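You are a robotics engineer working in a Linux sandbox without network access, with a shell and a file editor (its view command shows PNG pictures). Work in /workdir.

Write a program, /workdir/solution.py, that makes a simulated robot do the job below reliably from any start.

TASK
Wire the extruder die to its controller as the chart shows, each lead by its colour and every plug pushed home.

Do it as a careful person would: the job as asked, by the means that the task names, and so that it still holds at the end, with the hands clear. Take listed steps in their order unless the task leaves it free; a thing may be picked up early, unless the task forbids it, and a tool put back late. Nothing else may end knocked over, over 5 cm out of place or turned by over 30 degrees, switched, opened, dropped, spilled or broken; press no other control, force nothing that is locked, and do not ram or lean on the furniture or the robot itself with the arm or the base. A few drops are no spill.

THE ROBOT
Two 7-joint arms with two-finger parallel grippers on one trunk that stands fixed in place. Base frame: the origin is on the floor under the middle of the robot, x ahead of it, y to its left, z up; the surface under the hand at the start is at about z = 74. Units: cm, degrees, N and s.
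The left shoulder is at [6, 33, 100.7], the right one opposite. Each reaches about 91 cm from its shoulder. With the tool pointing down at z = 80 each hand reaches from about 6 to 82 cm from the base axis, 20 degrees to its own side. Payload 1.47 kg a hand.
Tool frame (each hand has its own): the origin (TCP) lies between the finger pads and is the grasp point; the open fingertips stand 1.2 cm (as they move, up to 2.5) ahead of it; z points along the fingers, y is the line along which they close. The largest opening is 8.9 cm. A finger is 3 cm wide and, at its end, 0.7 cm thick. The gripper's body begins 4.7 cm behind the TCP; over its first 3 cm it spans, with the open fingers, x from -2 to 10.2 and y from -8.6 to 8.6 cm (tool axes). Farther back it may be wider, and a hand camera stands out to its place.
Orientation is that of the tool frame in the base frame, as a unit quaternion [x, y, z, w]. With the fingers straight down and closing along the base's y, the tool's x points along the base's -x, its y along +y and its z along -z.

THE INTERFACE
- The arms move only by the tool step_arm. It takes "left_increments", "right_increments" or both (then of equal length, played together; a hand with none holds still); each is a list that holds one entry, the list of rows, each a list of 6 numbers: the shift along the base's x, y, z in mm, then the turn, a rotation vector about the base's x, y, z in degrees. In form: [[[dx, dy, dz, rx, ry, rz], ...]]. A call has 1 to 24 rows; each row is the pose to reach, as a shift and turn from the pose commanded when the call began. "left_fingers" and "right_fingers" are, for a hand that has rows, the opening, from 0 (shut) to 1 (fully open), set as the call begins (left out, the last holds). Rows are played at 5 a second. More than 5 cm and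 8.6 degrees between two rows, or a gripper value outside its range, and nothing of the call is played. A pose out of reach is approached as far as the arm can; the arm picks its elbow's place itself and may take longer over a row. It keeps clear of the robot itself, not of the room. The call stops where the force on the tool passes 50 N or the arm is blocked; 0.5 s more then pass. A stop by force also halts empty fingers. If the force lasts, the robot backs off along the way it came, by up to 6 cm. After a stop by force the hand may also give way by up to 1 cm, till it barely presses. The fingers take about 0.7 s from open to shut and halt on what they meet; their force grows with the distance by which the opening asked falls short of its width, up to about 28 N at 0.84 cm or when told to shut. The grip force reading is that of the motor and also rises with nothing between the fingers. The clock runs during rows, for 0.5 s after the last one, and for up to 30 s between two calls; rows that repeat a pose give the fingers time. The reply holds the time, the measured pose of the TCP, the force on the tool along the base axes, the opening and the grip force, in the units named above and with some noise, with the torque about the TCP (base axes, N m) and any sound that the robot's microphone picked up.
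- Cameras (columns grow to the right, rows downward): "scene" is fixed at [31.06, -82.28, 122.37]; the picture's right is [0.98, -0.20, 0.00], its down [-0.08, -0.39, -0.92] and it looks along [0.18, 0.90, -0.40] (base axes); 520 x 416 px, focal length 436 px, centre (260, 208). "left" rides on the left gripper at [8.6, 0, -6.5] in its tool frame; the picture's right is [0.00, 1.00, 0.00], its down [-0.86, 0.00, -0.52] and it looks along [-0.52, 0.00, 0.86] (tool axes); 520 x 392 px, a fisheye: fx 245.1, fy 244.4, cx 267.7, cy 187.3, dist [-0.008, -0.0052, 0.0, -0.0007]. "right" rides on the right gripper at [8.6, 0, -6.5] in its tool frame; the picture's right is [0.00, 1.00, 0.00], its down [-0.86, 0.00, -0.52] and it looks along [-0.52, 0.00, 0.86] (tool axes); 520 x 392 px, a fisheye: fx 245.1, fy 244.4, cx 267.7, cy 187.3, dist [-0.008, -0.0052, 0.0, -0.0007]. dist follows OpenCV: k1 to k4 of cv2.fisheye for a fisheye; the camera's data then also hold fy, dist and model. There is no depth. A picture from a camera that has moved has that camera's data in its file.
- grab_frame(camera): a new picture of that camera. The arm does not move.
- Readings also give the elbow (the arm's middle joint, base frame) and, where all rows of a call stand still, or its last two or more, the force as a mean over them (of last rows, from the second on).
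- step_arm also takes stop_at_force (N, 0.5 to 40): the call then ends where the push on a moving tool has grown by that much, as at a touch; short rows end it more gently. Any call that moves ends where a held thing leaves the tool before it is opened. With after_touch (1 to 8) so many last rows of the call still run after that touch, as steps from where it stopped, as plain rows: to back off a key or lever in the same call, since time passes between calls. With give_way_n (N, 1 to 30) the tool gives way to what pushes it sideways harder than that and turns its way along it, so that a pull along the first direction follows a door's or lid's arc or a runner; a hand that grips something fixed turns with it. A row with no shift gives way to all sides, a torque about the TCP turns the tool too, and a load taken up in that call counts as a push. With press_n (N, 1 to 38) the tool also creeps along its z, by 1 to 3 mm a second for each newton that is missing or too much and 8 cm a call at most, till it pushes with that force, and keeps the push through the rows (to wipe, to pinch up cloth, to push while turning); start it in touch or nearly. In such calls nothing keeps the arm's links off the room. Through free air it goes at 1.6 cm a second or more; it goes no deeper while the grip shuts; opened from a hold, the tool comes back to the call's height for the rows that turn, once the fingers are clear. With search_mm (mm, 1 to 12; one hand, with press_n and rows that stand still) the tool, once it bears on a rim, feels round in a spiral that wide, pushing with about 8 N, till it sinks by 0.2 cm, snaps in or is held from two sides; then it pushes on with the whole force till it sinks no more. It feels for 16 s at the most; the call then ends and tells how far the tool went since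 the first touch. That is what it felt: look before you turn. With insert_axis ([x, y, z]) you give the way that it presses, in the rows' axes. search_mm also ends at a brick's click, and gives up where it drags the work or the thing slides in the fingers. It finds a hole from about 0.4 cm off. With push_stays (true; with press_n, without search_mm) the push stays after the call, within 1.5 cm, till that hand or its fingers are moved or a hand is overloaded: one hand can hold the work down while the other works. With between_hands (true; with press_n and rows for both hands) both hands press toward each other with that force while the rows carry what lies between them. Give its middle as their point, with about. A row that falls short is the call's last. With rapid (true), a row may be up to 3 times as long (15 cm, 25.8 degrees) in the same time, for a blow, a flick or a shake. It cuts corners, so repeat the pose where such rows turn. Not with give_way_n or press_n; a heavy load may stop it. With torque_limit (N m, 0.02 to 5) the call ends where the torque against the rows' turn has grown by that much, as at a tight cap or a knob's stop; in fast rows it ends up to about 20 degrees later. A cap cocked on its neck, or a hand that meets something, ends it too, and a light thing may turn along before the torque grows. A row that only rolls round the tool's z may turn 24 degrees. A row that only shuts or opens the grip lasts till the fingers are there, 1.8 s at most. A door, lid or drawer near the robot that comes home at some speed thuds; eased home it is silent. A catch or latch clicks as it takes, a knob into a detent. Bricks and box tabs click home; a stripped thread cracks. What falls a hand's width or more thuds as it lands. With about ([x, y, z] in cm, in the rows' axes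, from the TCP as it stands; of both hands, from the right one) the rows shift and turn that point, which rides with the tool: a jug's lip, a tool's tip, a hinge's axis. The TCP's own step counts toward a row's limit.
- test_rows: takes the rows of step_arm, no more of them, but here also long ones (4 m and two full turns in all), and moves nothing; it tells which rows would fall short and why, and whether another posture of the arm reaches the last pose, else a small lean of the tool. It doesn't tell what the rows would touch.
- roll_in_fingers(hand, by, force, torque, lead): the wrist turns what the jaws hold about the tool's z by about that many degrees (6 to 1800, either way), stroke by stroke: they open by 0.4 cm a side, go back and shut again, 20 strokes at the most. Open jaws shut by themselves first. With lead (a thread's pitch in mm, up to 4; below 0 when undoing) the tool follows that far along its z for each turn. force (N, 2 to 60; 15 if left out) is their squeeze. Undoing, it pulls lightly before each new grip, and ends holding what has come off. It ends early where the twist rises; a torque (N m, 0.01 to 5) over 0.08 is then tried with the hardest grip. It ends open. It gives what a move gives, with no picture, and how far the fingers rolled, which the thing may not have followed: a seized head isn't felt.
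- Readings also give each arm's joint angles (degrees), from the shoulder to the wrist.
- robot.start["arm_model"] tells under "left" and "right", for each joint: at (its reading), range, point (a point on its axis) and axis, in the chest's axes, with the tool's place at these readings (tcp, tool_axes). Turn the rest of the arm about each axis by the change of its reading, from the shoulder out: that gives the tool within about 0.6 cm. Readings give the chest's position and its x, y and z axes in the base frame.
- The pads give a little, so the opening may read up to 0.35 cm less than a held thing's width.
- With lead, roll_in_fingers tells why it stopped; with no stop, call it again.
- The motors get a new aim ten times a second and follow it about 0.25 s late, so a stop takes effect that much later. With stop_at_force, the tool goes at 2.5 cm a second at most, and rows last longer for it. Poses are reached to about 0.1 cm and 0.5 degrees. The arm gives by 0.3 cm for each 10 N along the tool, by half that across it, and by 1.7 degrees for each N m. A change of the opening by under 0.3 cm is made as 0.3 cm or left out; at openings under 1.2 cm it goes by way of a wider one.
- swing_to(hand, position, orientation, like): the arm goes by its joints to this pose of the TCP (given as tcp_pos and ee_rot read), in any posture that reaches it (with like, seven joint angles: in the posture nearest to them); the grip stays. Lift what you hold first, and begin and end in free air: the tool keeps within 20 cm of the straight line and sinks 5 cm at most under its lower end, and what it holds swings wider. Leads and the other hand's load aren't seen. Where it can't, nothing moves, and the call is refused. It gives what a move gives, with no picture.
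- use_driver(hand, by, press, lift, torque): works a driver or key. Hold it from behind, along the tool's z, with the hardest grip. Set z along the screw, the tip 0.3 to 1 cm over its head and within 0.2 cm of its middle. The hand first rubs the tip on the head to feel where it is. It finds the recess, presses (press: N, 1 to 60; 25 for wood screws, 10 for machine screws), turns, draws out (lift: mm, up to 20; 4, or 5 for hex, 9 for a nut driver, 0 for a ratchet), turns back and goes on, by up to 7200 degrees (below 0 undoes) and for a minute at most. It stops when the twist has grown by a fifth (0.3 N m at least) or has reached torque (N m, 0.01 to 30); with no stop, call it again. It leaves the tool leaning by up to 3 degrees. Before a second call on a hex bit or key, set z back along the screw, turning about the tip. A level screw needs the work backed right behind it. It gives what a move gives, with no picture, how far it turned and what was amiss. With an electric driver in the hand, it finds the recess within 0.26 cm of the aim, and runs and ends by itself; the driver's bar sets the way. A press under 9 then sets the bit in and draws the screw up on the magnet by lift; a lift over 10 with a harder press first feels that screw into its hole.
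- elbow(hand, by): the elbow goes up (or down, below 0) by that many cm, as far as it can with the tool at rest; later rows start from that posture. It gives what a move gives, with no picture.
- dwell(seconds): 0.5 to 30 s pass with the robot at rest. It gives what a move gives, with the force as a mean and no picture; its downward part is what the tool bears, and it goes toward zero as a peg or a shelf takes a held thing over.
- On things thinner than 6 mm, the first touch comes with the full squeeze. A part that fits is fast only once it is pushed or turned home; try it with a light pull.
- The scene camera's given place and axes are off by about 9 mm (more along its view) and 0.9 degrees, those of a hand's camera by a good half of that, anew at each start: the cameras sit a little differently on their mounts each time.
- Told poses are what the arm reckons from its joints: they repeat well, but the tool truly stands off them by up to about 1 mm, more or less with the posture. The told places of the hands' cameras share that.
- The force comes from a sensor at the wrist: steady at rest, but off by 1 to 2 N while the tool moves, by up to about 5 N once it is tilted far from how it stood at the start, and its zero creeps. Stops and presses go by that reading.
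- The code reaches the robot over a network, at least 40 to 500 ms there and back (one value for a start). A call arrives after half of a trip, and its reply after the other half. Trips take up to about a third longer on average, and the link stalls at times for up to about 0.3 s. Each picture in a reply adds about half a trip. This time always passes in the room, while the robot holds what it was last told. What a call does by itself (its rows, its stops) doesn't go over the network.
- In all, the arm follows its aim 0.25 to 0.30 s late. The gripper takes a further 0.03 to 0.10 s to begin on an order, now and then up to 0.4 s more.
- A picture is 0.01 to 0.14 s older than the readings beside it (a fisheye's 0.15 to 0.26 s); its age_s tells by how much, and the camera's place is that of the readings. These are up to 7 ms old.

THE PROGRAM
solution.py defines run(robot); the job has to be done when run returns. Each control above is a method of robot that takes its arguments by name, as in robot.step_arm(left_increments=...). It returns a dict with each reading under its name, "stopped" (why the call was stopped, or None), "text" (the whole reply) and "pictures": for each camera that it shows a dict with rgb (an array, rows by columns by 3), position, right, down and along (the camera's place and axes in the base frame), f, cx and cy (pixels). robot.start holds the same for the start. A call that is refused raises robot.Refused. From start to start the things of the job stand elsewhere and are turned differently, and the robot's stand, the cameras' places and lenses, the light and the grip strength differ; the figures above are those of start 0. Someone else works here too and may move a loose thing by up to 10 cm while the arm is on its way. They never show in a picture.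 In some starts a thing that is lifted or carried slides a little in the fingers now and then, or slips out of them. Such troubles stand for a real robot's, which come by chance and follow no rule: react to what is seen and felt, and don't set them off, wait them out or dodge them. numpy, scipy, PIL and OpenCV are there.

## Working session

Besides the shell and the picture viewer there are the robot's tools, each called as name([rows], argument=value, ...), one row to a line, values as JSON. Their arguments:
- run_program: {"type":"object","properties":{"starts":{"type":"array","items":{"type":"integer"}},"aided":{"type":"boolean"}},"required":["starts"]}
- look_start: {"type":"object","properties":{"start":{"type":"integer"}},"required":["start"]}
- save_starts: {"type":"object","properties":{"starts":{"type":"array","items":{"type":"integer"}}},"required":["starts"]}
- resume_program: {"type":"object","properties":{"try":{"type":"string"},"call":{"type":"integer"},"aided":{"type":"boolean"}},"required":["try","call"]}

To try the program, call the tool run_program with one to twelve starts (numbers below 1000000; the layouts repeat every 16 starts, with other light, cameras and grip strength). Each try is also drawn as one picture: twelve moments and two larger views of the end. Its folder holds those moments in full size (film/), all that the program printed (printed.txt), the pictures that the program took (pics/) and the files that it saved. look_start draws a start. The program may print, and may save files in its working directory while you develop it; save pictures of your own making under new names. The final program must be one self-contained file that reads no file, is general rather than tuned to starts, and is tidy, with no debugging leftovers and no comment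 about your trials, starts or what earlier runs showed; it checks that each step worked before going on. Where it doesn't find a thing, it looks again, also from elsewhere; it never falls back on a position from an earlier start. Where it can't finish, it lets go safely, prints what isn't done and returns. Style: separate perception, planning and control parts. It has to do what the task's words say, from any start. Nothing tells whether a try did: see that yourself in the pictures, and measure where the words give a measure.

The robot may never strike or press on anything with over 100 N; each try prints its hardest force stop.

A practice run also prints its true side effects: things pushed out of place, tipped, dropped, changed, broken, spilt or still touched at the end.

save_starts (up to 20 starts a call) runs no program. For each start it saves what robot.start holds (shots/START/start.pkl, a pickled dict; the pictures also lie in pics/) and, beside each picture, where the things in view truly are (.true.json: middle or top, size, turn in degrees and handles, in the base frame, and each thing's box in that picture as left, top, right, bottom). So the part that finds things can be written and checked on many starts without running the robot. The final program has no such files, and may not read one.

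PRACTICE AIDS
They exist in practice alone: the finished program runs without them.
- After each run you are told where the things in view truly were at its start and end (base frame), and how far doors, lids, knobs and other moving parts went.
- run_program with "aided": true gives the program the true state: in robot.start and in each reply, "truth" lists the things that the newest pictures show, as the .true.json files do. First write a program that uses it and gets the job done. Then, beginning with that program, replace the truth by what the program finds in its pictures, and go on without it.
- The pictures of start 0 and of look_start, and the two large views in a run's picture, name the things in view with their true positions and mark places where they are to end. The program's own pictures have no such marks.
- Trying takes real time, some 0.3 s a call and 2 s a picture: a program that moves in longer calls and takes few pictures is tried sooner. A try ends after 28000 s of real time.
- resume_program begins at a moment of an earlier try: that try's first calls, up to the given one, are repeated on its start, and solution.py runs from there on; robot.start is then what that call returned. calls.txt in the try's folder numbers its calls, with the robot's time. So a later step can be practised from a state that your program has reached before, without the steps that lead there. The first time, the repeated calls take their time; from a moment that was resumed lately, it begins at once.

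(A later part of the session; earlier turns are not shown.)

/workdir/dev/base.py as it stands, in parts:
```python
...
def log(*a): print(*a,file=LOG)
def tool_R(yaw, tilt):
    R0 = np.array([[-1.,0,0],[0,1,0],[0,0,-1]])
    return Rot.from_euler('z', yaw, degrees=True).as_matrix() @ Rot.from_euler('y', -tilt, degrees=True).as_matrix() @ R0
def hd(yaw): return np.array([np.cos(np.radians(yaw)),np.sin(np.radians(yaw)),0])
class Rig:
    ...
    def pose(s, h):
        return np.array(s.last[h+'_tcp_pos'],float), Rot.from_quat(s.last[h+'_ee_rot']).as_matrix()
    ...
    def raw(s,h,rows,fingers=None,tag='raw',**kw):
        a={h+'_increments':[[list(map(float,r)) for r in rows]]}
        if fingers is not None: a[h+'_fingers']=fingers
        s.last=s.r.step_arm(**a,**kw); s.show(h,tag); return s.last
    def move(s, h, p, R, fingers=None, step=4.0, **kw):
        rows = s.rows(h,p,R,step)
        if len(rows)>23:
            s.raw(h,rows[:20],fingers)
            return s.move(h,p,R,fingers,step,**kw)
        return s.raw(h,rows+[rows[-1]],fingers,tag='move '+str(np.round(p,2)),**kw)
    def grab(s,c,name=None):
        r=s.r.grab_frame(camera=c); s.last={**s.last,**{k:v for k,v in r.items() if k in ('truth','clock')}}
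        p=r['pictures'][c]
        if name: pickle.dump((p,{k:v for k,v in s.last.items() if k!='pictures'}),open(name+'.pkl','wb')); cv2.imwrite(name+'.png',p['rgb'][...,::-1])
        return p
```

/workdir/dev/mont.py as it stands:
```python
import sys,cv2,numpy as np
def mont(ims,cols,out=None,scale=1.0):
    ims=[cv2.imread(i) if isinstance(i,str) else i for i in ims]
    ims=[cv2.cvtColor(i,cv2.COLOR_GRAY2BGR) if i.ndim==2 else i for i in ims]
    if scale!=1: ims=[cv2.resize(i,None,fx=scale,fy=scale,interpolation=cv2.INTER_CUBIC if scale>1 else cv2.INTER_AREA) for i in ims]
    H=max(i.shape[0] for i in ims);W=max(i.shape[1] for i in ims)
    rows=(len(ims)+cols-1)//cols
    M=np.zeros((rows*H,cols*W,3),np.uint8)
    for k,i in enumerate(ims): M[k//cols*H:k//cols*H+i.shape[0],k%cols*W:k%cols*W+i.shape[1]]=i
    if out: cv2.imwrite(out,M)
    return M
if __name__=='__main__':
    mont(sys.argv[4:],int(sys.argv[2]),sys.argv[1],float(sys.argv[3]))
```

```bash
cd /workdir; cut -c1-230 runs/005_start0/log.txt | sed 's/ \+/ /g' | head -75
```

```text
===== black right {'name': 'black plug', 'centre': [42.8, -28.2, 74.6], 'size': [1.3, 1.2, 4.8], 'yaw': -171.0, 'tilt': 90, 'foot_top_z': [74.0, 75.2]}
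move [ 42.63 -27.13 90.9 ] r [ 42.63 -27.13 90.87] tilt 14.0 F [0.1, 0.2, 0.1] M [-0.05, 0.04, 0.01] gap 2.65 0.1 None t 3.3 []
move [ 42.63 -27.13 79.9 ] r [ 42.62 -27.21 79.95] tilt 14.1 F [0.3, 0.0, 0.4] M [-0.02, 0.04, 0.01] gap 2.65 0.0 None t 4.8 []
move [ 42.63 -27.13 76.9 ] r [ 42.66 -27.09 76.93] tilt 14.1 F [0.2, 0.0, 0.2] M [-0.02, 0.02, 0.01] gap 2.65 0.1 None t 6.6 []
close r [ 42.63 -27.11 76.81] tilt 14.1 F [0.3, -0.1, 0.0] M [-0.01, 0.04, 0.0] gap 1.27 27.6 None t 8.0 []
move [ 42.63 -27.13 83.9 ] r [ 42.57 -27.08 83.95] tilt 13.8 F [0.2, 0.1, 0.0] M [-0.02, 0.03, 0.01] gap 1.27 28.7 None t 9.6 []
move [49.25 -2.58 84.2 ] r [49.35 -2.49 84.14] tilt 13.9 F [0.0, 0.2, -0.1] M [-0.06, 0.0, 0.01] gap 1.32 28.0 None t 12.8 []
move [53.23 -2.98 81.2 ] r [53.21 -3.04 81.22] tilt 14.1 F [0.1, -0.1, -0.3] M [-0.01, 0.01, 0.02] gap 1.32 27.9 None t 14.6 []
home tcp [54.57629348 -3.11899732 81.1989192 ]
push r [53.37 -3.09 81.32] tilt 14.1 F [0.1, 0.0, 0.2] M [-0.01, 0.02, 0.0] gap 1.32 28.1 None t 16.2 []
push r [53.57 -3.12 81.32] tilt 14.1 F [0.3, -0.1, 0.0] M [0.0, 0.05, 0.01] gap 1.32 28.1 None t 17.5 []
push r [53.73 -3.18 81.26] tilt 14.1 F [-0.9, 0.2, -0.8] M [0.0, 0.06, 0.02] gap 1.32 28.1 None t 18.8 []
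push r [53.79 -3.12 81.14] tilt 13.9 F [-3.2, 0.1, -0.5] M [0.01, 0.15, 0.02] gap 1.27 27.8 None t 20.1 []
push r [53.88 -3.12 81.17] tilt 13.8 F [-5.3, 0.1, 0.5] M [0.0, 0.14, 0.01] gap 1.27 28.1 None t 21.4 []
push r [54.01 -3.14 81.18] tilt 13.7 F [-7.2, 0.0, 0.9] M [-0.02, 0.12, -0.01] gap 1.27 28.5 None t 22.7 []
push r [54.1 -3.13 81.18] tilt 13.6 F [-10.8, -1.7, 2.5] M [-0.07, 0.19, -0.08] gap 1.27 27.7 None t 24.0 []
push r [54.15 -3.14 81.18] tilt 13.5 F [-13.0, -1.0, 2.9] M [-0.07, 0.2, -0.08] gap 1.27 28.1 None t 25.3 []
push r [54.24 -3.14 81.19] tilt 13.4 F [-15.9, -2.6, 4.4] M [-0.09, 0.24, -0.13] gap 1.27 27.9 None t 26.6 []
push r [54.6 -3.14 81.18] tilt 13.6 F [-12.4, -1.8, 2.6] M [-0.07, 0.15, -0.1] gap 1.27 27.8 None t 27.9 ['heard: snap']
push r [54.61 -3.13 81.18] tilt 13.5 F [-16.6, -2.9, 4.5] M [-0.09, 0.15, -0.14] gap 1.32 28.0 None t 29.2 []
push r [54.62 -3.13 81.19] tilt 13.2 F [-20.4, -3.4, 6.0] M [-0.12, 0.18, -0.18] gap 1.32 27.6 None t 30.5 []
relax r [54.61 -3.14 81.18] tilt 13.6 F [-13.8, -1.3, 3.0] M [-0.08, 0.14, -0.1] gap 1.32 28.0 None t 32.1 []
relax r [54.6 -3.14 81.17] tilt 13.6 F [-11.7, -1.0, 2.3] M [-0.05, 0.13, -0.08] gap 1.32 27.6 None t 33.4 []
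open r [54.61 -3.14 81.19] tilt 13.7 F [-0.1, -0.1, 0.1] M [0.01, -0.01, 0.01] gap 2.4 0.0 None t 34.9 []
move [53.43 -3. 86.05] r [54.03 -3.16 86.14] tilt 14.2 F [0.0, 0.0, 0.0] M [-0.01, 0.02, 0.01] gap 2.4 0.1 None t 36.5 []
move [ 40 -25 100] r [ 39.96 -24.98 99.94] tilt -0.0 F [0.0, 0.1, -0.1] M [-0.02, 0.01, 0.0] gap 2.4 0.0 None t 39.2 []
===== black left {'name': 'black plug', 'centre': [34.2, 32.2, 74.6], 'size': [1.3, 1.2, 4.8], 'yaw': 0.0, 'tilt': 90, 'foot_top_z': [74.0, 75.2]}
move [34.2 31.12 90.9 ] l [34.13 31.16 90.89] tilt 14.0 F [-0.4, 0.2, -0.3] M [-0.02, -0.05, -0.01] gap 2.67 0.2 None t 43.1 []
move [34.2 31.12 79.9 ] l [34.22 31.12 79.9 ] tilt 14.1 F [-0.2, 0.4, -0.4] M [-0.05, -0.02, -0.01] gap 2.67 0.1 None t 44.6 []
move [34.2 31.12 76.9 ] l [34.21 31.07 76.92] tilt 14.1 F [-0.3, 0.1, -0.2] M [-0.02, -0.02, -0.01] gap 2.67 0.1 None t 46.4 []
close l [34.2 31.07 76.93] tilt 14.1 F [0.0, -0.2, 0.1] M [0.03, -0.02, -0.01] gap 1.32 27.8 None t 47.8 []
move [34.2 31.12 83.9 ] l [34.2 31.12 83.87] tilt 14.0 F [-0.1, -0.1, -0.4] M [0.01, 0.0, -0.01] gap 1.32 27.8 None t 49.4 []
move [47.15 20.34 84.05] l [47.19 20.33 84.05] tilt 13.8 F [-0.1, 0.2, -0.1] M [-0.03, -0.01, -0.01] gap 1.32 28.0 None t 52.8 []
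move [51.14 20.7 81.05] l [51.12 20.76 81.04] tilt 14.0 F [-0.1, 0.1, -0.2] M [-0.01, -0.02, 0.0] gap 1.27 27.9 None t 54.6 []
home tcp [52.48249212 20.82270898 81.0489192 ]
push l [51.3 20.8 81.04] tilt 14.0 F [-0.2, 0.0, -0.2] M [0.0, -0.03, -0.01] gap 1.27 28.1 None t 56.2 []
push l [51.5 20.75 81.05] tilt 14.0 F [-0.4, 0.1, -0.3] M [-0.01, -0.06, -0.01] gap 1.27 28.2 None t 57.5 []
push l [51.66 20.79 81.06] tilt 14.0 F [-1.5, -0.9, 0.4] M [-0.02, -0.01, -0.03] gap 1.27 27.9 None t 58.8 []
push l [51.67 20.79 81.08] tilt 13.8 F [-5.4, -1.1, 2.1] M [-0.03, 0.02, -0.02] gap 1.27 27.8 None t 60.1 []
push l [51.68 20.79 81.09] tilt 13.5 F [-9.8, -0.3, 4.4] M [-0.02, 0.06, 0.01] gap 1.27 27.3 None t 61.4 []
push l [51.69 20.79 81.1 ] tilt 13.3 F [-14.6, -0.8, 6.5] M [-0.03, 0.11, 0.01] gap 1.27 28.0 None t 62.7 []
push l [51.71 20.78 81.11] tilt 13.1 F [-19.1, -0.3, 8.7] M [0.02, 0.15, 0.06] gap 1.27 27.7 None t 64.0 []
push l [51.74 20.78 81.13] tilt 12.9 F [-23.6, -1.0, 10.9] M [0.0, 0.22, 0.04] gap 1.27 28.1 None t 65.3 []
push l [51.75 20.79 81.13] tilt 12.7 F [-26.0, -2.0, 11.7] M [-0.02, 0.26, 0.02] gap 1.27 28.1 None t 66.6 []
push l [51.79 20.78 81.09] tilt 12.5 F [-29.6, -1.3, 12.6] M [-0.03, 0.33, 0.05] gap 1.27 27.6 None t 67.9 []
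relax l [52.57 20.81 81.14] tilt 13.7 F [-7.4, -1.8, 4.2] M [-0.04, 0.08, -0.04] gap 1.27 28.0 None t 69.5 ['heard: snap']
relax l [52.56 20.81 81.13] tilt 13.7 F [-2.9, -1.9, 0.7] M [-0.05, 0.08, -0.06] gap 1.27 27.8 None t 70.8 []
open l [52.71 20.9 81.11] tilt 13.8 F [-0.3, 0.0, -0.2] M [-0.02, -0.04, 0.0] gap 2.4 0.2 None t 71.9 []
move [51.52 20.79 85.97] l [51.51 20.81 85.94] tilt 13.9 F [-0.2, -0.2, -0.1] M [0.02, -0.03, 0.0] gap 2.4 0.0 None t 73.5 []
move [ 40 25 100] l [39.96 24.96 99.96] tilt 0.2 F [0.0, -0.1, 0.1] M [0.01, 0.0, -0.01] gap 2.4 0.0 None t 75.7 []
===== green left {'name': 'green plug', 'centre': [48.0, 38.3, 74.6], 'size': [1.3, 1.2, 5.2], 'yaw': 4.0, 'tilt': 90, 'foot_top_z': [74.0, 75.2]}
move [48.09 37. 90.9 ] l [48.16 37.05 90.97] tilt 14.1 F [-0.2, -0.1, 0.0] M [0.01, -0.03, -0.01] gap 2.67 0.0 None t 79.5 []
move [48.09 37. 79.9 ] l [48.07 37.01 79.83] tilt 13.7 F [-0.1, -0.1, -0.3] M [0.02, -0.02, -0.01] gap 2.67 0.1 None t 81.0 []
move [48.09 37. 76.9 ] l [48.13 36.96 76.95] tilt 13.8 F [0.0, 0.0, -0.1] M [-0.01, 0.0, 0.0] gap 2.67 0.1 None t 82.6 []
close l [48.11 36.96 76.93] tilt 13.8 F [-0.2, 0.0, -0.1] M [0.0, -0.03, 0.0] gap 1.32 28.3 None t 84.0 []
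move [48.09 37. 83.9 ] l [48.1 37.05 83.9 ] tilt 14.3 F [0.1, -0.2, -0.4] M [0.02, 0.01, 0.0] gap 1.32 28.4 None t 85.6 []
move [46.34 24.28 84.05] l [46.34 24.22 84.1 ] tilt 13.8 F [-0.1, -0.3, -0.1] M [0.04, -0.02, 0.0] gap 1.32 27.5 None t 89.2 []
move [50.33 24.64 81.05] l [50.33 24.68 80.97] tilt 14.0 F [-0.3, 0.2, -0.1] M [-0.03, -0.04, -0.01] gap 1.32 27.7 None t 91.0 []
home tcp [52.11996179 24.80624657 81.0489192 ]
push l [50.49 24.65 80.96] tilt 13.9 F [-0.2, 0.1, 0.0] M [-0.02, -0.01, 0.0] gap 1.32 27.3 None t 92.6 []
push l [50.71 24.7 80.96] tilt 13.9 F [-0.2, 0.1, 0.1] M [-0.03, -0.02, -0.01] gap 1.32 27.9 None t 93.9 []
push l [50.77 24.7 80.98] tilt 13.8 F [-3.8, 0.4, 2.0] M [0.01, -0.01, 0.03] gap 1.32 28.0 None t 95.2 []
push l [50.77 24.7 80.99] tilt 13.6 F [-7.6, -0.4, 3.5] M [0.0, 0.02, 0.01] gap 1.32 27.5 None t 96.5 []
push l [50.78 24.71 81.01] tilt 13.5 F [-12.5, -1.2, 5.6] M [0.01, 0.05, 0.0] gap 1.32 27.9 None t 97.8 []
push l [50.79 24.7 81.02] tilt 13.2 F [-17.2, -0.6, 7.9] M [0.0, 0.09, 0.03] gap 1.32 27.7 None t 99.1 []
push l [50.8 24.71 81.03] tilt 13.0 F [-22.0, -1.2, 10.1] M [0.01, 0.09, 0.03] gap 1.32 27.6 None t 100.4 []
push l [50.82 24.71 81. ] tilt 12.8 F [-25.2, -0.6, 11.0] M [0.01, 0.13, 0.05] gap 1.27 28.0 None t 101.7 []
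push l [50.9 24.71 80.84] tilt 12.5 F [-27.1, -1.6, 9.7] M [0.0, 0.22, 0.03] gap 1.27 27.8 None t 103.0 []
push l [50.94 24.73 80.71] tilt 12.3 F [-27.9, -1.2, 8.6] M [-0.04, 0.25, 0.03] gap 1.27 27.4 None t 104.3 []
push l [50.99 24.73 80.62] tilt 12.0 F [-29.7, -1.5, 7.3] M [-0.01, 0.29, 0.04] gap 1.27 28.5 None t 105.6 []
relax l [50.99 24.73 80.59] tilt 12.3 F [-23.1, -2.1, 4.5] M [-0.04, 0.27, -0.01] gap 1.27 28.1 None t 107.2 []
relax l [50.99 24.73 80.58] tilt 12.4 F [-20.5, -1.3, 3.6] M [-0.04, 0.26, 0.01] gap 1.27 28.2 None t 108.5 []
open l [50.98 24.73 80.59] tilt 12.5 F [-0.4, 0.0, 0.0] M [0.0, -0.05, -0.01] gap 2.4 0.1 None t 110.1 []
move [49.9 24.59 85.47] l [51.03 24.72 85.92] tilt 14.1 F [-0.3, -0.1, 0.0] M [0.0, -0.04, -0.01] gap 2.4 0.1 None t 111.6 []
move [ 40 25 100] l [40.01 24.98 99.96] tilt 0.2 F [-0.1, -0.2, 0.1] M [0.03, -0.01, -0.01] gap 2.4 0.1 None t 113.8 []
```

```bash
cd /workdir/runs/005_start0; cut -c1-230 log.txt | sed 's/ \+/ /g; s/M \[[^]]*\]//' | tail -n +81; python3 ../../dev/mont.py ../../pics/a.png 4 0.75 blackright0.png blackright2.png blackright4.png blackright5.png blackright7.png blackright8.png greenleft4.png greenleft5.png greenleft6.png blueright5.png blueright9.png s.png
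```

```text
move [ 38.38 -30.07 83.9 ] r [ 38.34 -30.07 83.86] tilt 14.2 F [0.1, 0.0, -0.2]  gap 1.59 27.9 None t 123.4 []
move [ 47.7 -18.51 84.2 ] r [ 47.82 -18.51 84.22] tilt 14.2 F [0.4, -0.3, -0.1]  gap 1.59 27.8 None t 126.6 []
move [ 51.68 -18.91 81.2 ] r [ 51.67 -18.9 81.19] tilt 13.7 F [0.3, -0.5, -0.1]  gap 1.59 27.7 None t 128.4 []
home tcp [ 52.97328449 -19.03849361 81.1989192 ]
push r [ 51.86 -18.93 81.2 ] tilt 13.7 F [0.3, -0.4, -0.1]  gap 1.59 27.9 None t 130.0 []
push r [ 52.05 -18.98 81.18] tilt 13.7 F [0.0, -0.4, -0.2]  gap 1.59 28.0 None t 131.3 []
push r [ 52.19 -18.99 81.21] tilt 13.6 F [-2.2, 0.4, 0.5]  gap 1.59 27.9 None t 132.6 []
push r [ 52.26 -19. 81.22] tilt 13.6 F [-4.0, 0.3, 1.1]  gap 1.59 27.9 None t 133.9 []
push r [ 52.32 -19. 81.23] tilt 13.5 F [-7.0, -0.1, 2.4]  gap 1.59 27.7 None t 135.2 []
push r [ 52.48 -19.01 81.23] tilt 13.3 F [-9.3, -1.3, 3.3]  gap 1.59 27.7 None t 136.5 []
push r [ 52.53 -19.01 81.24] tilt 13.2 F [-12.3, -1.3, 4.5]  gap 1.59 27.6 None t 137.8 []
push r [ 52.62 -19.04 81.26] tilt 13.0 F [-15.1, -1.2, 5.7]  gap 1.59 27.5 None t 139.1 []
push r [ 53.02 -19.07 81.23] tilt 13.2 F [-10.7, -1.2, 4.4]  gap 1.59 28.0 None t 140.4 ['heard: snap']
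push r [ 53.03 -19.07 81.23] tilt 13.1 F [-13.8, -1.1, 6.0]  gap 1.59 28.0 None t 141.7 []
push r [ 53.04 -19.07 81.24] tilt 12.9 F [-17.9, -0.9, 7.8]  gap 1.59 27.9 None t 143.0 []
push r [ 53.06 -19.07 81.25] tilt 12.8 F [-22.3, -0.7, 9.6]  gap 1.59 27.7 None t 144.3 []
relax r [ 53.05 -19.07 81.24] tilt 13.0 F [-15.9, -0.9, 6.7]  gap 1.59 27.8 None t 145.9 []
relax r [ 53.04 -19.07 81.23] tilt 13.1 F [-13.9, -1.0, 5.9]  gap 1.59 28.4 None t 147.2 []
open r [ 53.04 -19.06 81.24] tilt 13.1 F [0.4, -0.2, 0.0]  gap 2.4 0.1 None t 149.1 []
move [ 51.91 -18.93 86.11] r [ 52.5 -18.94 86.11] tilt 13.7 F [0.4, -0.3, -0.1]  gap 2.4 0.1 None t 150.7 []
move [ 40 -25 100] r [ 40.05 -25.05 100.02] tilt 0.2 F [0.6, -0.3, 0.0]  gap 2.4 0.0 None t 152.9 []
```

View /workdir/pics/a.png

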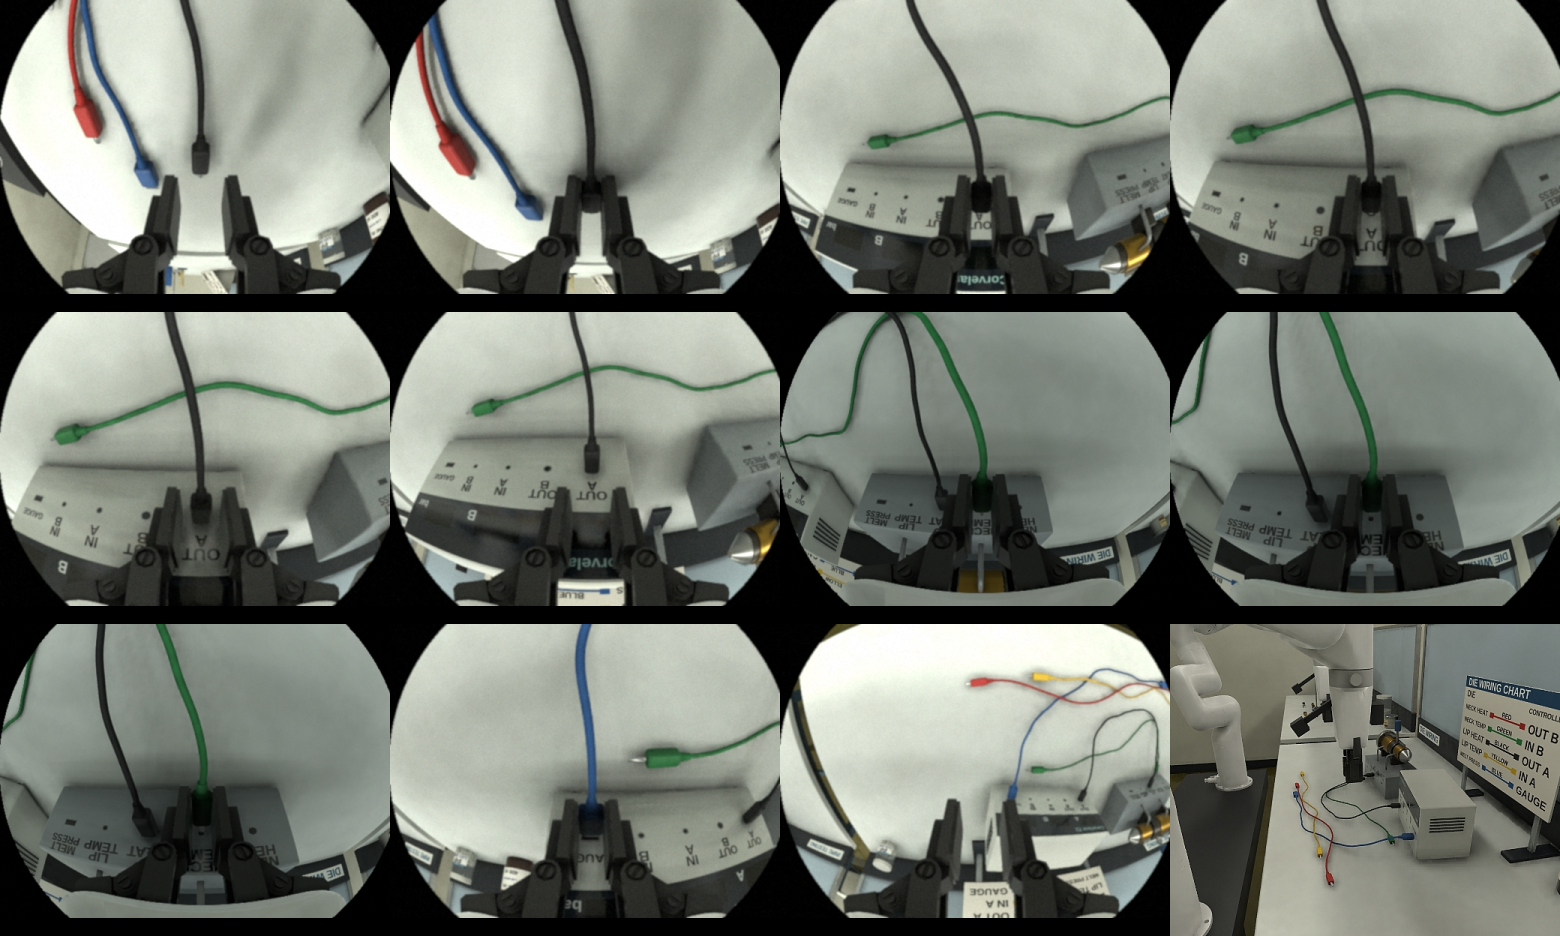

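```bash
cd /workdir; cat > dev/e4.py <<'EOF'
PIN={'red':.95,'black':.95,'green':1.4,'yellow':1.4,'blue':.9}
PAN={'right':(np.array([56.27,-11.33,78.9]),-5.75,['black','red','yellow','green','blue']),'left':(np.array([54.98,21.05,78.9]),5.2,['red','green','black','yellow','blue'])}
T=14
def tcp_for(c,yaw):
    R=tool_R(yaw,T)
    corner=c+0.95*hd(yaw)+[0,0,-0.6+0.12+3*np.sin(np.radians(T))]
    return corner-R@[-1.5,0,2.49],R
def tr(g,col,h,cam=None):
    g.grab(cam or h)
    p,R=g.pose(h)
    ts=[t for t in g.last['truth'] if t['name']==col+' plug']
    if not ts: log('   none'); return
    t=min(ts,key=lambda t:np.linalg.norm(t['centre']-p))
    log('   truth',t['centre'],t['yaw'],t['tilt'],'in tool',((t['centre']-p)@R).round(2))
def run(robot):
    g=Rig(robot)
    for col,h in [('green','left'),('black','right'),('blue','right')]:
        g.grab('scene')
        ts=[t for t in g.last['truth'] if t['name']==col+' plug']
        t=max(ts,key=lambda t:t['centre'][1]*(1 if h=='left' else -1)); log('=====',col,h)
        yaw=t['yaw']+90; c=np.array(t['centre'])+hd(yaw)*(1.0-PIN[col])/2
        p,R=tcp_for(c,yaw)
        g.move(h,p+[0,0,14],R,fingers=0.3); g.move(h,p+[0,0,3],R)
        g.move(h,p,R,step=1.5)
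        g.raw(h,[[0]*6],0.0,'close')
        g.move(h,p+[0,0,7],R)
        o,py,order=PAN[h]; n=hd(py); hole=o+hd(py-90)*4*(order.index(col)-2)
        p0,R=tcp_for(hole-n*(1.4+PIN[col]+0.3),py)
        g.move(h,p0-n*4+[0,0,3],R)
        log('home tcp',p0+n*(PIN[col]+0.3))
        offs=[(0,0),(0.25,0),(0,-0.25),(-0.2,0.25)]
        for k,(a,b) in enumerate(offs):
            p=p0+hd(py-90)*a+[0,0,b]; log('--- off',a,b)
            g.move(h,p,R,step=2); g.move(h,p,R,step=2)
            g.raw(h,[[0]*6]*3,tag='search',press_n=24,search_mm=5,insert_axis=list(map(float,n)))
            tr(g,col,h)
            g.raw(h,[[0]*6]*3,tag='still')
            g.raw(h,[np.r_[-n*k*2,0,0,0] for k in range(1,8)],tag='pull',stop_at_force=4)
            if k==len(offs)-1: break
            g.raw(h,[np.r_[-n*k*2,0,0,0] for k in range(1,14)],tag='out')
            tr(g,col,h)
        g.raw(h,[[0]*6],0.27,'open')
        p,R=g.pose(h); g.move(h,p-R[:,2]*5,R); tr(g,col,h)
        g.move(h,[40,25 if h=='left' else -25,100],tool_R(0,0))
EOF
cat dev/base.py dev/e4.py > solution.py
```

```text
(no output)
```

run_program(starts=[0], aided=true)

```text
start 0: the program ran to its end; ended at 204 s after 123 calls; force stops 0; side effects: none; picture: runs/006_start0/film.png
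truly, at the start (base frame, cm): yellow lead middle [31.9, 10.9, 74.3]; yellow plug middle [30.3, 37.2, 74.6], turned 3.0 degrees; yellow plug middle [33.2, -15.4, 74.6], turned -179.0 degrees; red lead middle [32.9, 0.4, 74.4]; red plug middle [28.3, 26.3, 74.6], turned 7.0 degrees; red plug middle [34.7, -25.4, 74.6], turned -173.0 degrees; blue lead middle [32.3, -6.1, 74.2]; blue plug middle [27.7, 19.0, 74.6], turned 4.0 degrees; blue plug middle [38.6, -31.1, 74.6], turned -168.0 degrees; green lead middle [49.8, 12.0, 74.2]; green plug middle [48.0, 38.3, 74.6], turned 4.0 degrees; green plug middle [51.8, -14.2, 74.6], turned -176.0 degrees; black lead middle [38.8, -2.4, 74.2]; black plug middle [35.0, 23.4, 74.6], turned 9.0 degrees; black plug middle [42.8, -28.2, 74.6], turned -171.0 degrees; heater controller middle [62.8, -11.9, 81.2], turned -96.0 degrees
truly, at the end (base frame, cm): yellow lead middle [31.9, 10.9, 74.3]; yellow plug middle [30.3, 37.2, 74.6], turned 3.0 degrees; yellow plug middle [33.2, -15.4, 74.6], turned -179.0 degrees; red lead middle [33.0, 0.4, 74.5]; red plug middle [28.3, 26.3, 74.6], turned 7.0 degrees; red plug middle [34.7, -25.4, 74.6], turned -172.0 degrees; blue lead middle [35.6, -4.7, 75.3]; blue plug middle [27.7, 18.7, 74.6], turned 7.0 degrees; blue plug middle [54.1, -19.1, 79.0], turned -96.0 degrees; green lead middle [44.5, 9.5, 75.2]; green plug middle [53.5, 24.9, 78.9], turned -85.0 degrees; green plug middle [51.8, -13.8, 74.6], turned -171.0 degrees; black lead middle [38.1, 8.3, 75.2]; black plug middle [34.4, 31.6, 74.6], turned -1.0 degrees; black plug middle [55.7, -3.2, 78.9], turned -95.0 degrees; extruder die middle [61.5, 21.6, 85.7], turned -85.0 degrees
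```

```bash
cd /workdir; cat runs/006_start0/log.txt | sed 's/ \+/ /g; s/M \[[^]]*\]//' | grep -v '^move' | cut -c1-330 | head -70
```

```text
===== green left
close l [48.15 37. 76.93] tilt 14.1 F [-0.3, 0.1, -0.1]  gap 1.27 28.3 None t 7.6 []
home tcp [52.11996179 24.80624657 81.1989192 ]
--- off 0 0
search l [52.32 24.81 81.38] tilt 10.5 F [-2.1, -0.3, -0.1]  gap 1.32 28.2 stopped in row 3 (left hand): it sank and bears again, or is held from two sides; the commanded pose is now the measured one t 18.6 ['the left tool went since the first touch: [1.08, 0.1, 0.16]', 'heard: snap', 'stopped in row 3 (left hand): it sank and b
 truth [53.4, 24.9, 79.0] -85.0 87 in tool [-0.63 -0.02 2.54]
still l [52.32 24.81 81.38] tilt 10.5 F [-1.5, -0.2, -0.1]  gap 1.32 27.8 None t 20.2 []
pull l [52.31 24.81 81.36] tilt 10.7 F [-0.4, -0.3, -0.3]  gap 1.32 27.4 stopped in row 3 (left hand): the force on the tool changed by as much as was asked; the commanded pose now lies on the row's line, as far along as the tool got t 21.5 ["stopped in row 3 (left hand): the force on the tool changed by as much as was asked; th
out l [49.73 24.55 81.3 ] tilt 10.2 F [-0.1, 0.1, -0.1]  gap 1.32 27.7 None t 24.8 ['heard: pop']
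 truth [50.9, 24.6, 78.9] -85.0 87 in tool [-0.72 -0.06 2.57]
--- off 0.25 0
search l [52.31 24.72 81.34] tilt 11.0 F [-2.3, -0.1, 0.4]  gap 1.27 27.7 stopped in row 3 (left hand): it sank and bears again, or is held from two sides; the commanded pose is now the measured one t 30.9 ['the left tool went since the first touch: [1.18, 0.07, 0.15]', 'heard: snap', 'stopped in row 3 (left hand): it sank and b
 truth [53.5, 24.9, 79.0] -85.0 88 in tool [-0.73 -0. 2.53]
still l [52.31 24.73 81.34] tilt 11.0 F [-1.4, 0.1, 0.1]  gap 1.27 27.7 None t 32.5 []
pull l [52.3 24.72 81.34] tilt 11.0 F [-0.4, -0.2, -0.1]  gap 1.27 27.6 stopped in row 3 (left hand): the force on the tool changed by as much as was asked; the commanded pose now lies on the row's line, as far along as the tool got t 33.8 ["stopped in row 3 (left hand): the force on the tool changed by as much as was asked; the
out l [49.77 24.52 81.29] tilt 11.0 F [0.0, 0.1, -0.3]  gap 1.27 27.9 None t 37.1 ['heard: pop']
 truth [50.9, 24.7, 78.9] -85.0 88 in tool [-0.66 0. 2.57]
--- off 0 -0.25
search l [52.32 24.75 81.33] tilt 10.7 F [-1.5, 0.3, -0.2]  gap 1.27 27.7 stopped in row 3 (left hand): it sank and bears again, or is held from two sides; the commanded pose is now the measured one t 45.7 ['the left tool went since the first touch: [1.49, 0.08, 0.49]', 'heard: snap', 'stopped in row 3 (left hand): it sank and b
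 truth [53.5, 24.9, 79.0] -84.0 88 in tool [-0.73 -0.01 2.51]
still l [52.33 24.75 81.34] tilt 10.6 F [-3.7, 0.6, 1.2]  gap 1.27 27.8 None t 47.3 []
pull l [52.32 24.75 81.33] tilt 10.7 F [-0.2, 0.2, -0.5]  gap 1.27 28.0 stopped in row 3 (left hand): the force on the tool changed by as much as was asked; the commanded pose now lies on the row's line, as far along as the tool got t 48.6 ["stopped in row 3 (left hand): the force on the tool changed by as much as was asked; the
out l [49.73 24.5 81.33] tilt 10.7 F [0.1, 0.2, -0.2]  gap 1.27 28.0 None t 51.9 ['heard: pop']
 truth [50.9, 24.6, 79.0] -84.0 88 in tool [-0.72 -0.06 2.51]
--- off -0.2 0.25
search l [52.34 24.88 81.31] tilt 10.5 F [-2.3, 0.0, 0.3]  gap 1.32 28.3 stopped in row 3 (left hand): it sank and bears again, or is held from two sides; the commanded pose is now the measured one t 58.0 ['the left tool went since the first touch: [1.47, 0.05, 0.05]', 'heard: snap', 'stopped in row 3 (left hand): it sank and be
 truth [53.5, 24.9, 79.0] -85.0 88 in tool [-0.72 -0.05 2.48]
still l [52.34 24.88 81.31] tilt 10.5 F [-1.2, 0.0, -0.2]  gap 1.32 27.8 None t 59.6 []
pull l [52.34 24.88 81.31] tilt 10.5 F [-0.5, 0.0, 0.0]  gap 1.27 27.8 stopped in row 3 (left hand): the force on the tool changed by as much as was asked; the commanded pose now lies on the row's line, as far along as the tool got t 60.9 ["stopped in row 3 (left hand): the force on the tool changed by as much as was asked; the 
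open l [52.33 24.88 81.31] tilt 10.5 F [0.0, 0.0, 0.0]  gap 2.4 0.0 None t 62.0 []
 truth [53.5, 24.9, 78.9] -85.0 89 in tool [-0.72 -0.04 7.54]
===== black right
close r [ 42.63 -27.08 76.9 ] tilt 14.1 F [0.3, -0.1, 0.2]  gap 1.32 27.6 None t 73.1 []
home tcp [54.57629348 -3.11899732 81.1989192 ]
--- off 0 0
search r [54.69 -3.14 81.37] tilt 10.5 F [-1.3, -0.9, 1.3]  gap 1.32 28.4 stopped in row 3 (right hand): it sank and bears again, or is held from two sides; the commanded pose is now the measured one t 85.0 ['the right tool went since the first touch: [0.8, -0.02, 0.16]', 'heard: snap', 'stopped in row 3 (right hand): it sank an
 truth [55.7, -3.2, 79.0] -96.0 87 in tool [-0.56 0.11 2.51]
still r [54.7 -3.14 81.38] tilt 10.5 F [-2.5, -0.5, 1.2]  gap 1.32 28.3 None t 86.6 []
pull r [54.69 -3.15 81.38] tilt 10.5 F [-0.3, -0.3, 0.5]  gap 1.32 27.9 stopped in row 3 (right hand): the force on the tool changed by as much as was asked; the commanded pose now lies on the row's line, as far along as the tool got t 87.9 ["stopped in row 3 (right hand): the force on the tool changed by as much as was asked; t
out r [52.08 -2.8 81.33] tilt 10.2 F [0.2, -0.4, -0.2]  gap 1.27 28.3 None t 91.2 ['heard: pop']
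 truth [53.1, -2.9, 78.9] -96.0 86 in tool [-0.58 0.09 2.57]
--- off 0.25 0
search r [54.74 -3.16 81.41] tilt 9.8 F [-1.2, 0.2, 0.6]  gap 1.27 27.3 stopped in row 3 (right hand): it sank and bears again, or is held from two sides; the commanded pose is now the measured one t 97.7 ['the right tool went since the first touch: [0.87, -0.03, 0.21]', 'heard: snap', 'stopped in row 3 (right hand): it sank and
 truth [55.7, -3.2, 79.0] -96.0 86 in tool [-0.53 0.1 2.54]
still r [54.74 -3.16 81.41] tilt 9.8 F [-1.0, -0.3, 0.4]  gap 1.27 28.1 None t 99.3 []
pull r [54.73 -3.16 81.41] tilt 9.8 F [0.1, -0.2, 0.0]  gap 1.27 27.1 stopped in row 3 (right hand): the force on the tool changed by as much as was asked; the commanded pose now lies on the row's line, as far along as the tool got t 100.6 ["stopped in row 3 (right hand): the force on the tool changed by as much as was asked; th
out r [52.08 -2.87 81.33] tilt 9.8 F [0.2, -0.2, -0.3]  gap 1.27 28.6 None t 103.9 ['heard: pop']
 truth [53.1, -2.9, 78.9] -96.0 86 in tool [-0.59 0.11 2.57]
--- off 0 -0.25
search r [54.71 -3.13 81.42] tilt 10.2 F [-0.6, 0.0, -0.3]  gap 1.27 27.8 stopped in row 3 (right hand): it sank and bears again, or is held from two sides; the commanded pose is now the measured one t 112.3 ['the right tool went since the first touch: [1.06, -0.18, 0.61]', 'heard: snap', 'stopped in row 3 (right hand): it sank 
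 truth [55.7, -3.2, 79.0] -96.0 86 in tool [-0.55 0.08 2.56]
still r [54.71 -3.13 81.42] tilt 10.2 F [-1.0, -0.3, 0.2]  gap 1.27 27.3 None t 113.8 []
pull r [54.7 -3.13 81.42] tilt 10.2 F [0.1, -0.2, 0.2]  gap 1.27 28.0 stopped in row 3 (right hand): the force on the tool changed by as much as was asked; the commanded pose now lies on the row's line, as far along as the tool got t 115.1 ["stopped in row 3 (right hand): the force on the tool changed by as much as was asked; th
out r [52.16 -2.82 81.36] tilt 10.0 F [0.4, -0.3, -0.1]  gap 1.27 27.0 None t 118.4 ['heard: pop']
 truth [53.1, -2.9, 79.0] -96.0 86 in tool [-0.52 0.06 2.49]
--- off -0.2 0.25
search r [54.73 -3.09 81.41] tilt 10.5 F [-1.2, -0.5, -0.1]  gap 1.27 27.9 stopped in row 3 (right hand): it sank and bears again, or is held from two sides; the commanded pose is now the measured one t 124.4 ['the right tool went since the first touch: [0.99, -0.23, 0.1]', 'heard: snap', 'stopped in row 3 (right hand): it sank 
 truth [55.7, -3.2, 79.0] -96.0 86 in tool [-0.52 0.08 2.55]
still r [54.73 -3.09 81.41] tilt 10.3 F [-0.8, -0.3, -0.1]  gap 1.27 27.9 None t 126.0 []
pull r [54.72 -3.09 81.41] tilt 10.5 F [-0.2, -0.2, 0.0]  gap 1.27 28.4 stopped in row 3 (right hand): the force on the tool changed by as much as was asked; the commanded pose now lies on the row's line, as far along as the tool got t 127.3 ["stopped in row 3 (right hand): the force on the tool changed by as much as was asked; 
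open r [54.72 -3.1 81.4 ] tilt 10.5 F [0.0, -0.3, 0.1]  gap 2.4 0.1 None t 128.4 []
 truth [55.7, -3.2, 79.0] -96.0 87 in tool [-0.58 0.1 7.54]
===== blue right
close r [ 38.33 -30.03 76.84] tilt 14.0 F [0.1, -0.2, 0.1]  gap 1.59 27.8 None t 139.8 []
home tcp [ 52.97328449 -19.03849361 81.1989192 ]
--- off 0 0
search r [ 53.22 -19.13 81.53] tilt 6.5 F [-0.9, -0.2, -0.2]  gap 1.59 28.3 stopped in row 3 (right hand): it sank and bears again, or is held from two sides; the commanded pose is now the measured one t 154.2 ['the right tool went since the first touch: [0.95, -0.16, 0.37]', 'heard: snap', 'stopped in row 3 (right hand): it san
 truth [54.1, -19.1, 79.1] -96.0 83 in tool [-0.59 0.1 2.51]
still r [ 53.22 -19.13 81.53] tilt 6.5 F [-1.4, -0.2, -0.1]  gap 1.59 27.8 None t 155.8 []
pull r [ 53.2 -19.13 81.51] tilt 6.9 F [-0.1, -0.1, -0.4]  gap 1.59 27.6 stopped in row 3 (right hand): the force on the tool changed by as much as was asked; the commanded pose now lies on the row's line, as far along as the tool got t 157.1 ["stopped in row 3 (right hand): the force on the tool changed by as much as was asked;
```

```bash
cd /workdir; cat runs/006_start0/log.txt | sed 's/ \+/ /g; s/M \[[^]]*\]//; s/stopped in row [0-9]* ([a-z]* hand)//g; s/; the commanded pose[^t]*t[^t]*t//' | grep -v '^move' | grep -A30 '===== blue' | grep -v '^still\|^pull' | cut -c1-260
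cat > dev/e5.py <<'EOF'
PIN={'red':.95,'black':.95,'green':1.4,'yellow':1.4,'blue':.9}
PAN={'right':(np.array([56.27,-11.33,78.9]),-5.75,['black','red','yellow','green','blue']),'left':(np.array([54.98,21.05,78.9]),5.2,['red','green','black','yellow','blue'])}
T=14
def tcp_for(c,yaw):
    R=tool_R(yaw,T)
    corner=c+0.95*hd(yaw)+[0,0,-0.6+0.12+3*np.sin(np.radians(T))]
    return corner-R@[-1.5,0,2.49],R
def tr(g,col,h,cam=None):
    g.grab(cam or h)
    p,R=g.pose(h)
    ts=[t for t in g.last['truth'] if t['name']==col+' plug']
    if not ts: log('   none'); return
    t=min(ts,key=lambda t:np.linalg.norm(t['centre']-p))
    log('   truth',t['centre'],t['yaw'],t['tilt'],'in tool',((t['centre']-p)@R).round(2))
def run(robot):
    g=Rig(robot)
    for col,h in [('green','left'),('blue','right')]:
        g.grab('scene')
        ts=[t for t in g.last['truth'] if t['name']==col+' plug']
        t=max(ts,key=lambda t:t['centre'][1]*(1 if h=='left' else -1)); log('=====',col,h)
        yaw=t['yaw']+90; c=np.array(t['centre'])+hd(yaw)*(1.0-PIN[col])/2
        p,R=tcp_for(c,yaw)
        g.move(h,p+[0,0,14],R,fingers=0.3); g.move(h,p+[0,0,3],R)
        g.move(h,p,R,step=1.5)
        g.raw(h,[[0]*6],0.0,'close')
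        g.move(h,p+[0,0,7],R)
        o,py,order=PAN[h]; n=hd(py); hole=o+hd(py-90)*4*(order.index(col)-2)
        p0,R=tcp_for(hole-n*(1.4+PIN[col]+0.3),py)
        g.move(h,p0-n*4+[0,0,3],R)
        log('home tcp',p0+n*(PIN[col]+0.3))
        ab=list(map(float,hole-n*0.3-p0)); ax=list(map(float,n))
        tests=[(0,0,dict(press_n=24,search_mm=5,about=ab)),(0.2,-0.2,dict(press_n=24,search_mm=5,about=ab)),(0.2,-0.2,dict(press_n=9,search_mm=5)),(0,0,dict(press_n=22)),(0.0,0.45,dict(press_n=9,search_mm=7)),(1.0,0.9,dict(press_n=9,search_mm=5))]
        for k,(a,b,kw) in enumerate(tests):
            p=p0+hd(py-90)*a+[0,0,b]; log('--- off',a,b,kw)
            g.move(h,p,R,step=2); g.move(h,p,R,step=2)
            try: g.raw(h,[[0]*6]*(3 if 'search_mm' in kw else 20),tag='search',insert_axis=ax,**kw)
            except robot.Refused as e: log('refused',e); continue
            tr(g,col,h)
            if kw['press_n']<15 and a<1:
                g.raw(h,[np.r_[n*k*1.5,0,0,0] for k in range(1,18)],tag='push',stop_at_force=22); tr(g,col,h)
            g.raw(h,[np.r_[-n*k*2,0,0,0] for k in range(1,16)],tag='out')
        g.move(h,p0,R,step=2); g.move(h,p0,R,step=2)
        g.raw(h,[np.r_[n*k*1.5,0,0,0] for k in range(1,24)],tag='push',stop_at_force=24); tr(g,col,h)
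        g.raw(h,[[0]*6]*3,tag='still')
        g.raw(h,[[0]*6],0.27,'open')
        p,R=g.pose(h); g.move(h,p-R[:,2]*5,R); tr(g,col,h)
        g.move(h,[40,25 if h=='left' else -25,100],tool_R(0,0))
EOF
sed -i "s/log(tag,h\[0\].*/log(tag,h[0],q,'tilt %.1f'%np.degrees(np.arcsin(-Q[2,0])),'F',L[h+'_contact_force'],'gap',L[h+'_finger_gap'],'t',L['clock'],[e.split('): ')[-1][:110] for e in extra])/" dev/base.py
cat dev/base.py dev/e5.py > solution.py
```

```text
===== blue right
close r [ 38.33 -30.03 76.84] tilt 14.0 F [0.1, -0.2, 0.1]  gap 1.59 27.8 None t 139.8 []
home tcp [ 52.97328449 -19.03849361 81.1989192 ]
--- off 0 0
search r [ 53.22 -19.13 81.53] tilt 6.5 F [-0.9, -0.2, -0.2]  gap 1.59 28.3 : it sank and bears again, or is held from two sides 154.2 ['the right tool went since the first touch: [0.95, -0.16, 0.37]', 'heard: snap', ': it sank and bears again, or is held from
 truth [54.1, -19.1, 79.1] -96.0 83 in tool [-0.59 0.1 2.51]
out r [ 50.56 -18.82 81.52] tilt 6.3 F [0.5, -0.3, 0.0]  gap 1.59 27.6 None t 160.4 ['heard: pop']
 truth [51.5, -18.8, 79.1] -96.0 82 in tool [-0.66 0.09 2.51]
--- off 0.25 0
search r [ 53.17 -19.06 81.4 ] tilt 8.8 F [-1.6, -0.1, -0.9]  gap 1.59 28.3 : it sank and bears again, or is held from two sides 168.7 ['the right tool went since the first touch: [1.09, 0.12, 0.36]', 'heard: snap', ': it sank and bears again, or is held from 
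 truth [54.1, -19.1, 79.1] -96.0 85 in tool [-0.57 0.09 2.41]
out r [ 50.55 -18.77 81.36] tilt 8.9 F [0.6, -0.1, -0.1]  gap 1.59 27.7 None t 174.9 ['heard: pop']
 truth [51.5, -18.8, 79.0] -96.0 85 in tool [-0.57 0.11 2.48]
--- off 0 -0.25
search r [ 53.11 -19.07 81.3 ] tilt 9.6 F [-0.5, 0.0, -1.3]  gap 1.59 27.6 : it sank and bears again, or is held from two sides 181.4 ['the right tool went since the first touch: [0.99, -0.11, 0.34]', 'heard: snap', ': it sank and bears again, or is held from 
 truth [54.1, -19.1, 79.0] -96.0 87 in tool [-0.59 0.08 2.43]
out r [ 50.49 -18.79 81.29] tilt 9.1 F [0.5, -0.3, -0.2]  gap 1.59 28.2 None t 187.6 ['heard: pop']
 truth [51.5, -18.8, 79.0] -96.0 87 in tool [-0.63 0.1 2.42]
--- off -0.2 0.25
search r [ 53.18 -19.09 81.38] tilt 8.7 F [-1.1, 0.2, -0.7]  gap 1.59 27.3 : it sank and bears again, or is held from two sides 196.9 ['the right tool went since the first touch: [1.07, -0.4, 0.07]', 'heard: snap', ': it sank and bears again, or is held from t
 truth [54.1, -19.1, 79.0] -95.0 86 in tool [-0.54 0.09 2.49]
open r [ 53.17 -19.09 81.39] tilt 8.7 F [0.4, -0.1, 0.0]  gap 2.4 0.0 None t 200.9 []
 truth [54.1, -19.1, 79.0] -96.0 87 in tool [-0.6 0.05 7.49]
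```

run_program(starts=[0], aided=true)

```text
start 0: the program ran to its end; ended at 228 s after 100 calls; force stops 0; side effects: none; picture: runs/007_start0/film.png
truly, at the start (base frame, cm): yellow lead middle [31.9, 10.9, 74.3]; yellow plug middle [30.3, 37.2, 74.6], turned 3.0 degrees; yellow plug middle [33.2, -15.4, 74.6], turned -179.0 degrees; red lead middle [32.9, 0.4, 74.4]; red plug middle [28.3, 26.3, 74.6], turned 7.0 degrees; red plug middle [34.7, -25.4, 74.6], turned -173.0 degrees; blue lead middle [32.3, -6.1, 74.2]; blue plug middle [27.7, 19.0, 74.6], turned 4.0 degrees; blue plug middle [38.6, -31.1, 74.6], turned -168.0 degrees; green lead middle [49.8, 12.0, 74.2]; green plug middle [48.0, 38.3, 74.6], turned 4.0 degrees; green plug middle [51.8, -14.2, 74.6], turned -176.0 degrees; black lead middle [38.8, -2.4, 74.2]; black plug middle [35.0, 23.4, 74.6], turned 9.0 degrees; black plug middle [42.8, -28.2, 74.6], turned -171.0 degrees; heater controller middle [62.8, -11.9, 81.2], turned -96.0 degrees
truly, at the end (base frame, cm): yellow lead middle [31.9, 10.9, 74.3]; yellow plug middle [30.3, 37.2, 74.6], turned 3.0 degrees; yellow plug middle [33.3, -15.4, 74.6], turned -180.0 degrees; red lead middle [33.0, 0.4, 74.5]; red plug middle [28.2, 26.3, 74.6], turned 7.0 degrees; red plug middle [34.7, -25.4, 74.6], turned -172.0 degrees; blue lead middle [35.8, -4.8, 75.1]; blue plug middle [27.7, 18.8, 74.6], turned 6.0 degrees; blue plug middle [54.2, -19.1, 78.9], turned -96.0 degrees; green lead middle [44.2, 9.4, 75.2]; green plug middle [53.5, 24.9, 78.9], turned -85.0 degrees; green plug middle [51.8, -13.9, 74.6], turned -166.0 degrees; black lead middle [38.8, -2.4, 74.2]; black plug middle [35.0, 23.4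, 74.6], turned 7.0 degrees; black plug middle [42.8, -28.2, 74.6], turned -171.0 degrees; extruder die middle [61.5, 21.6, 85.7], turned -85.0 degrees
```

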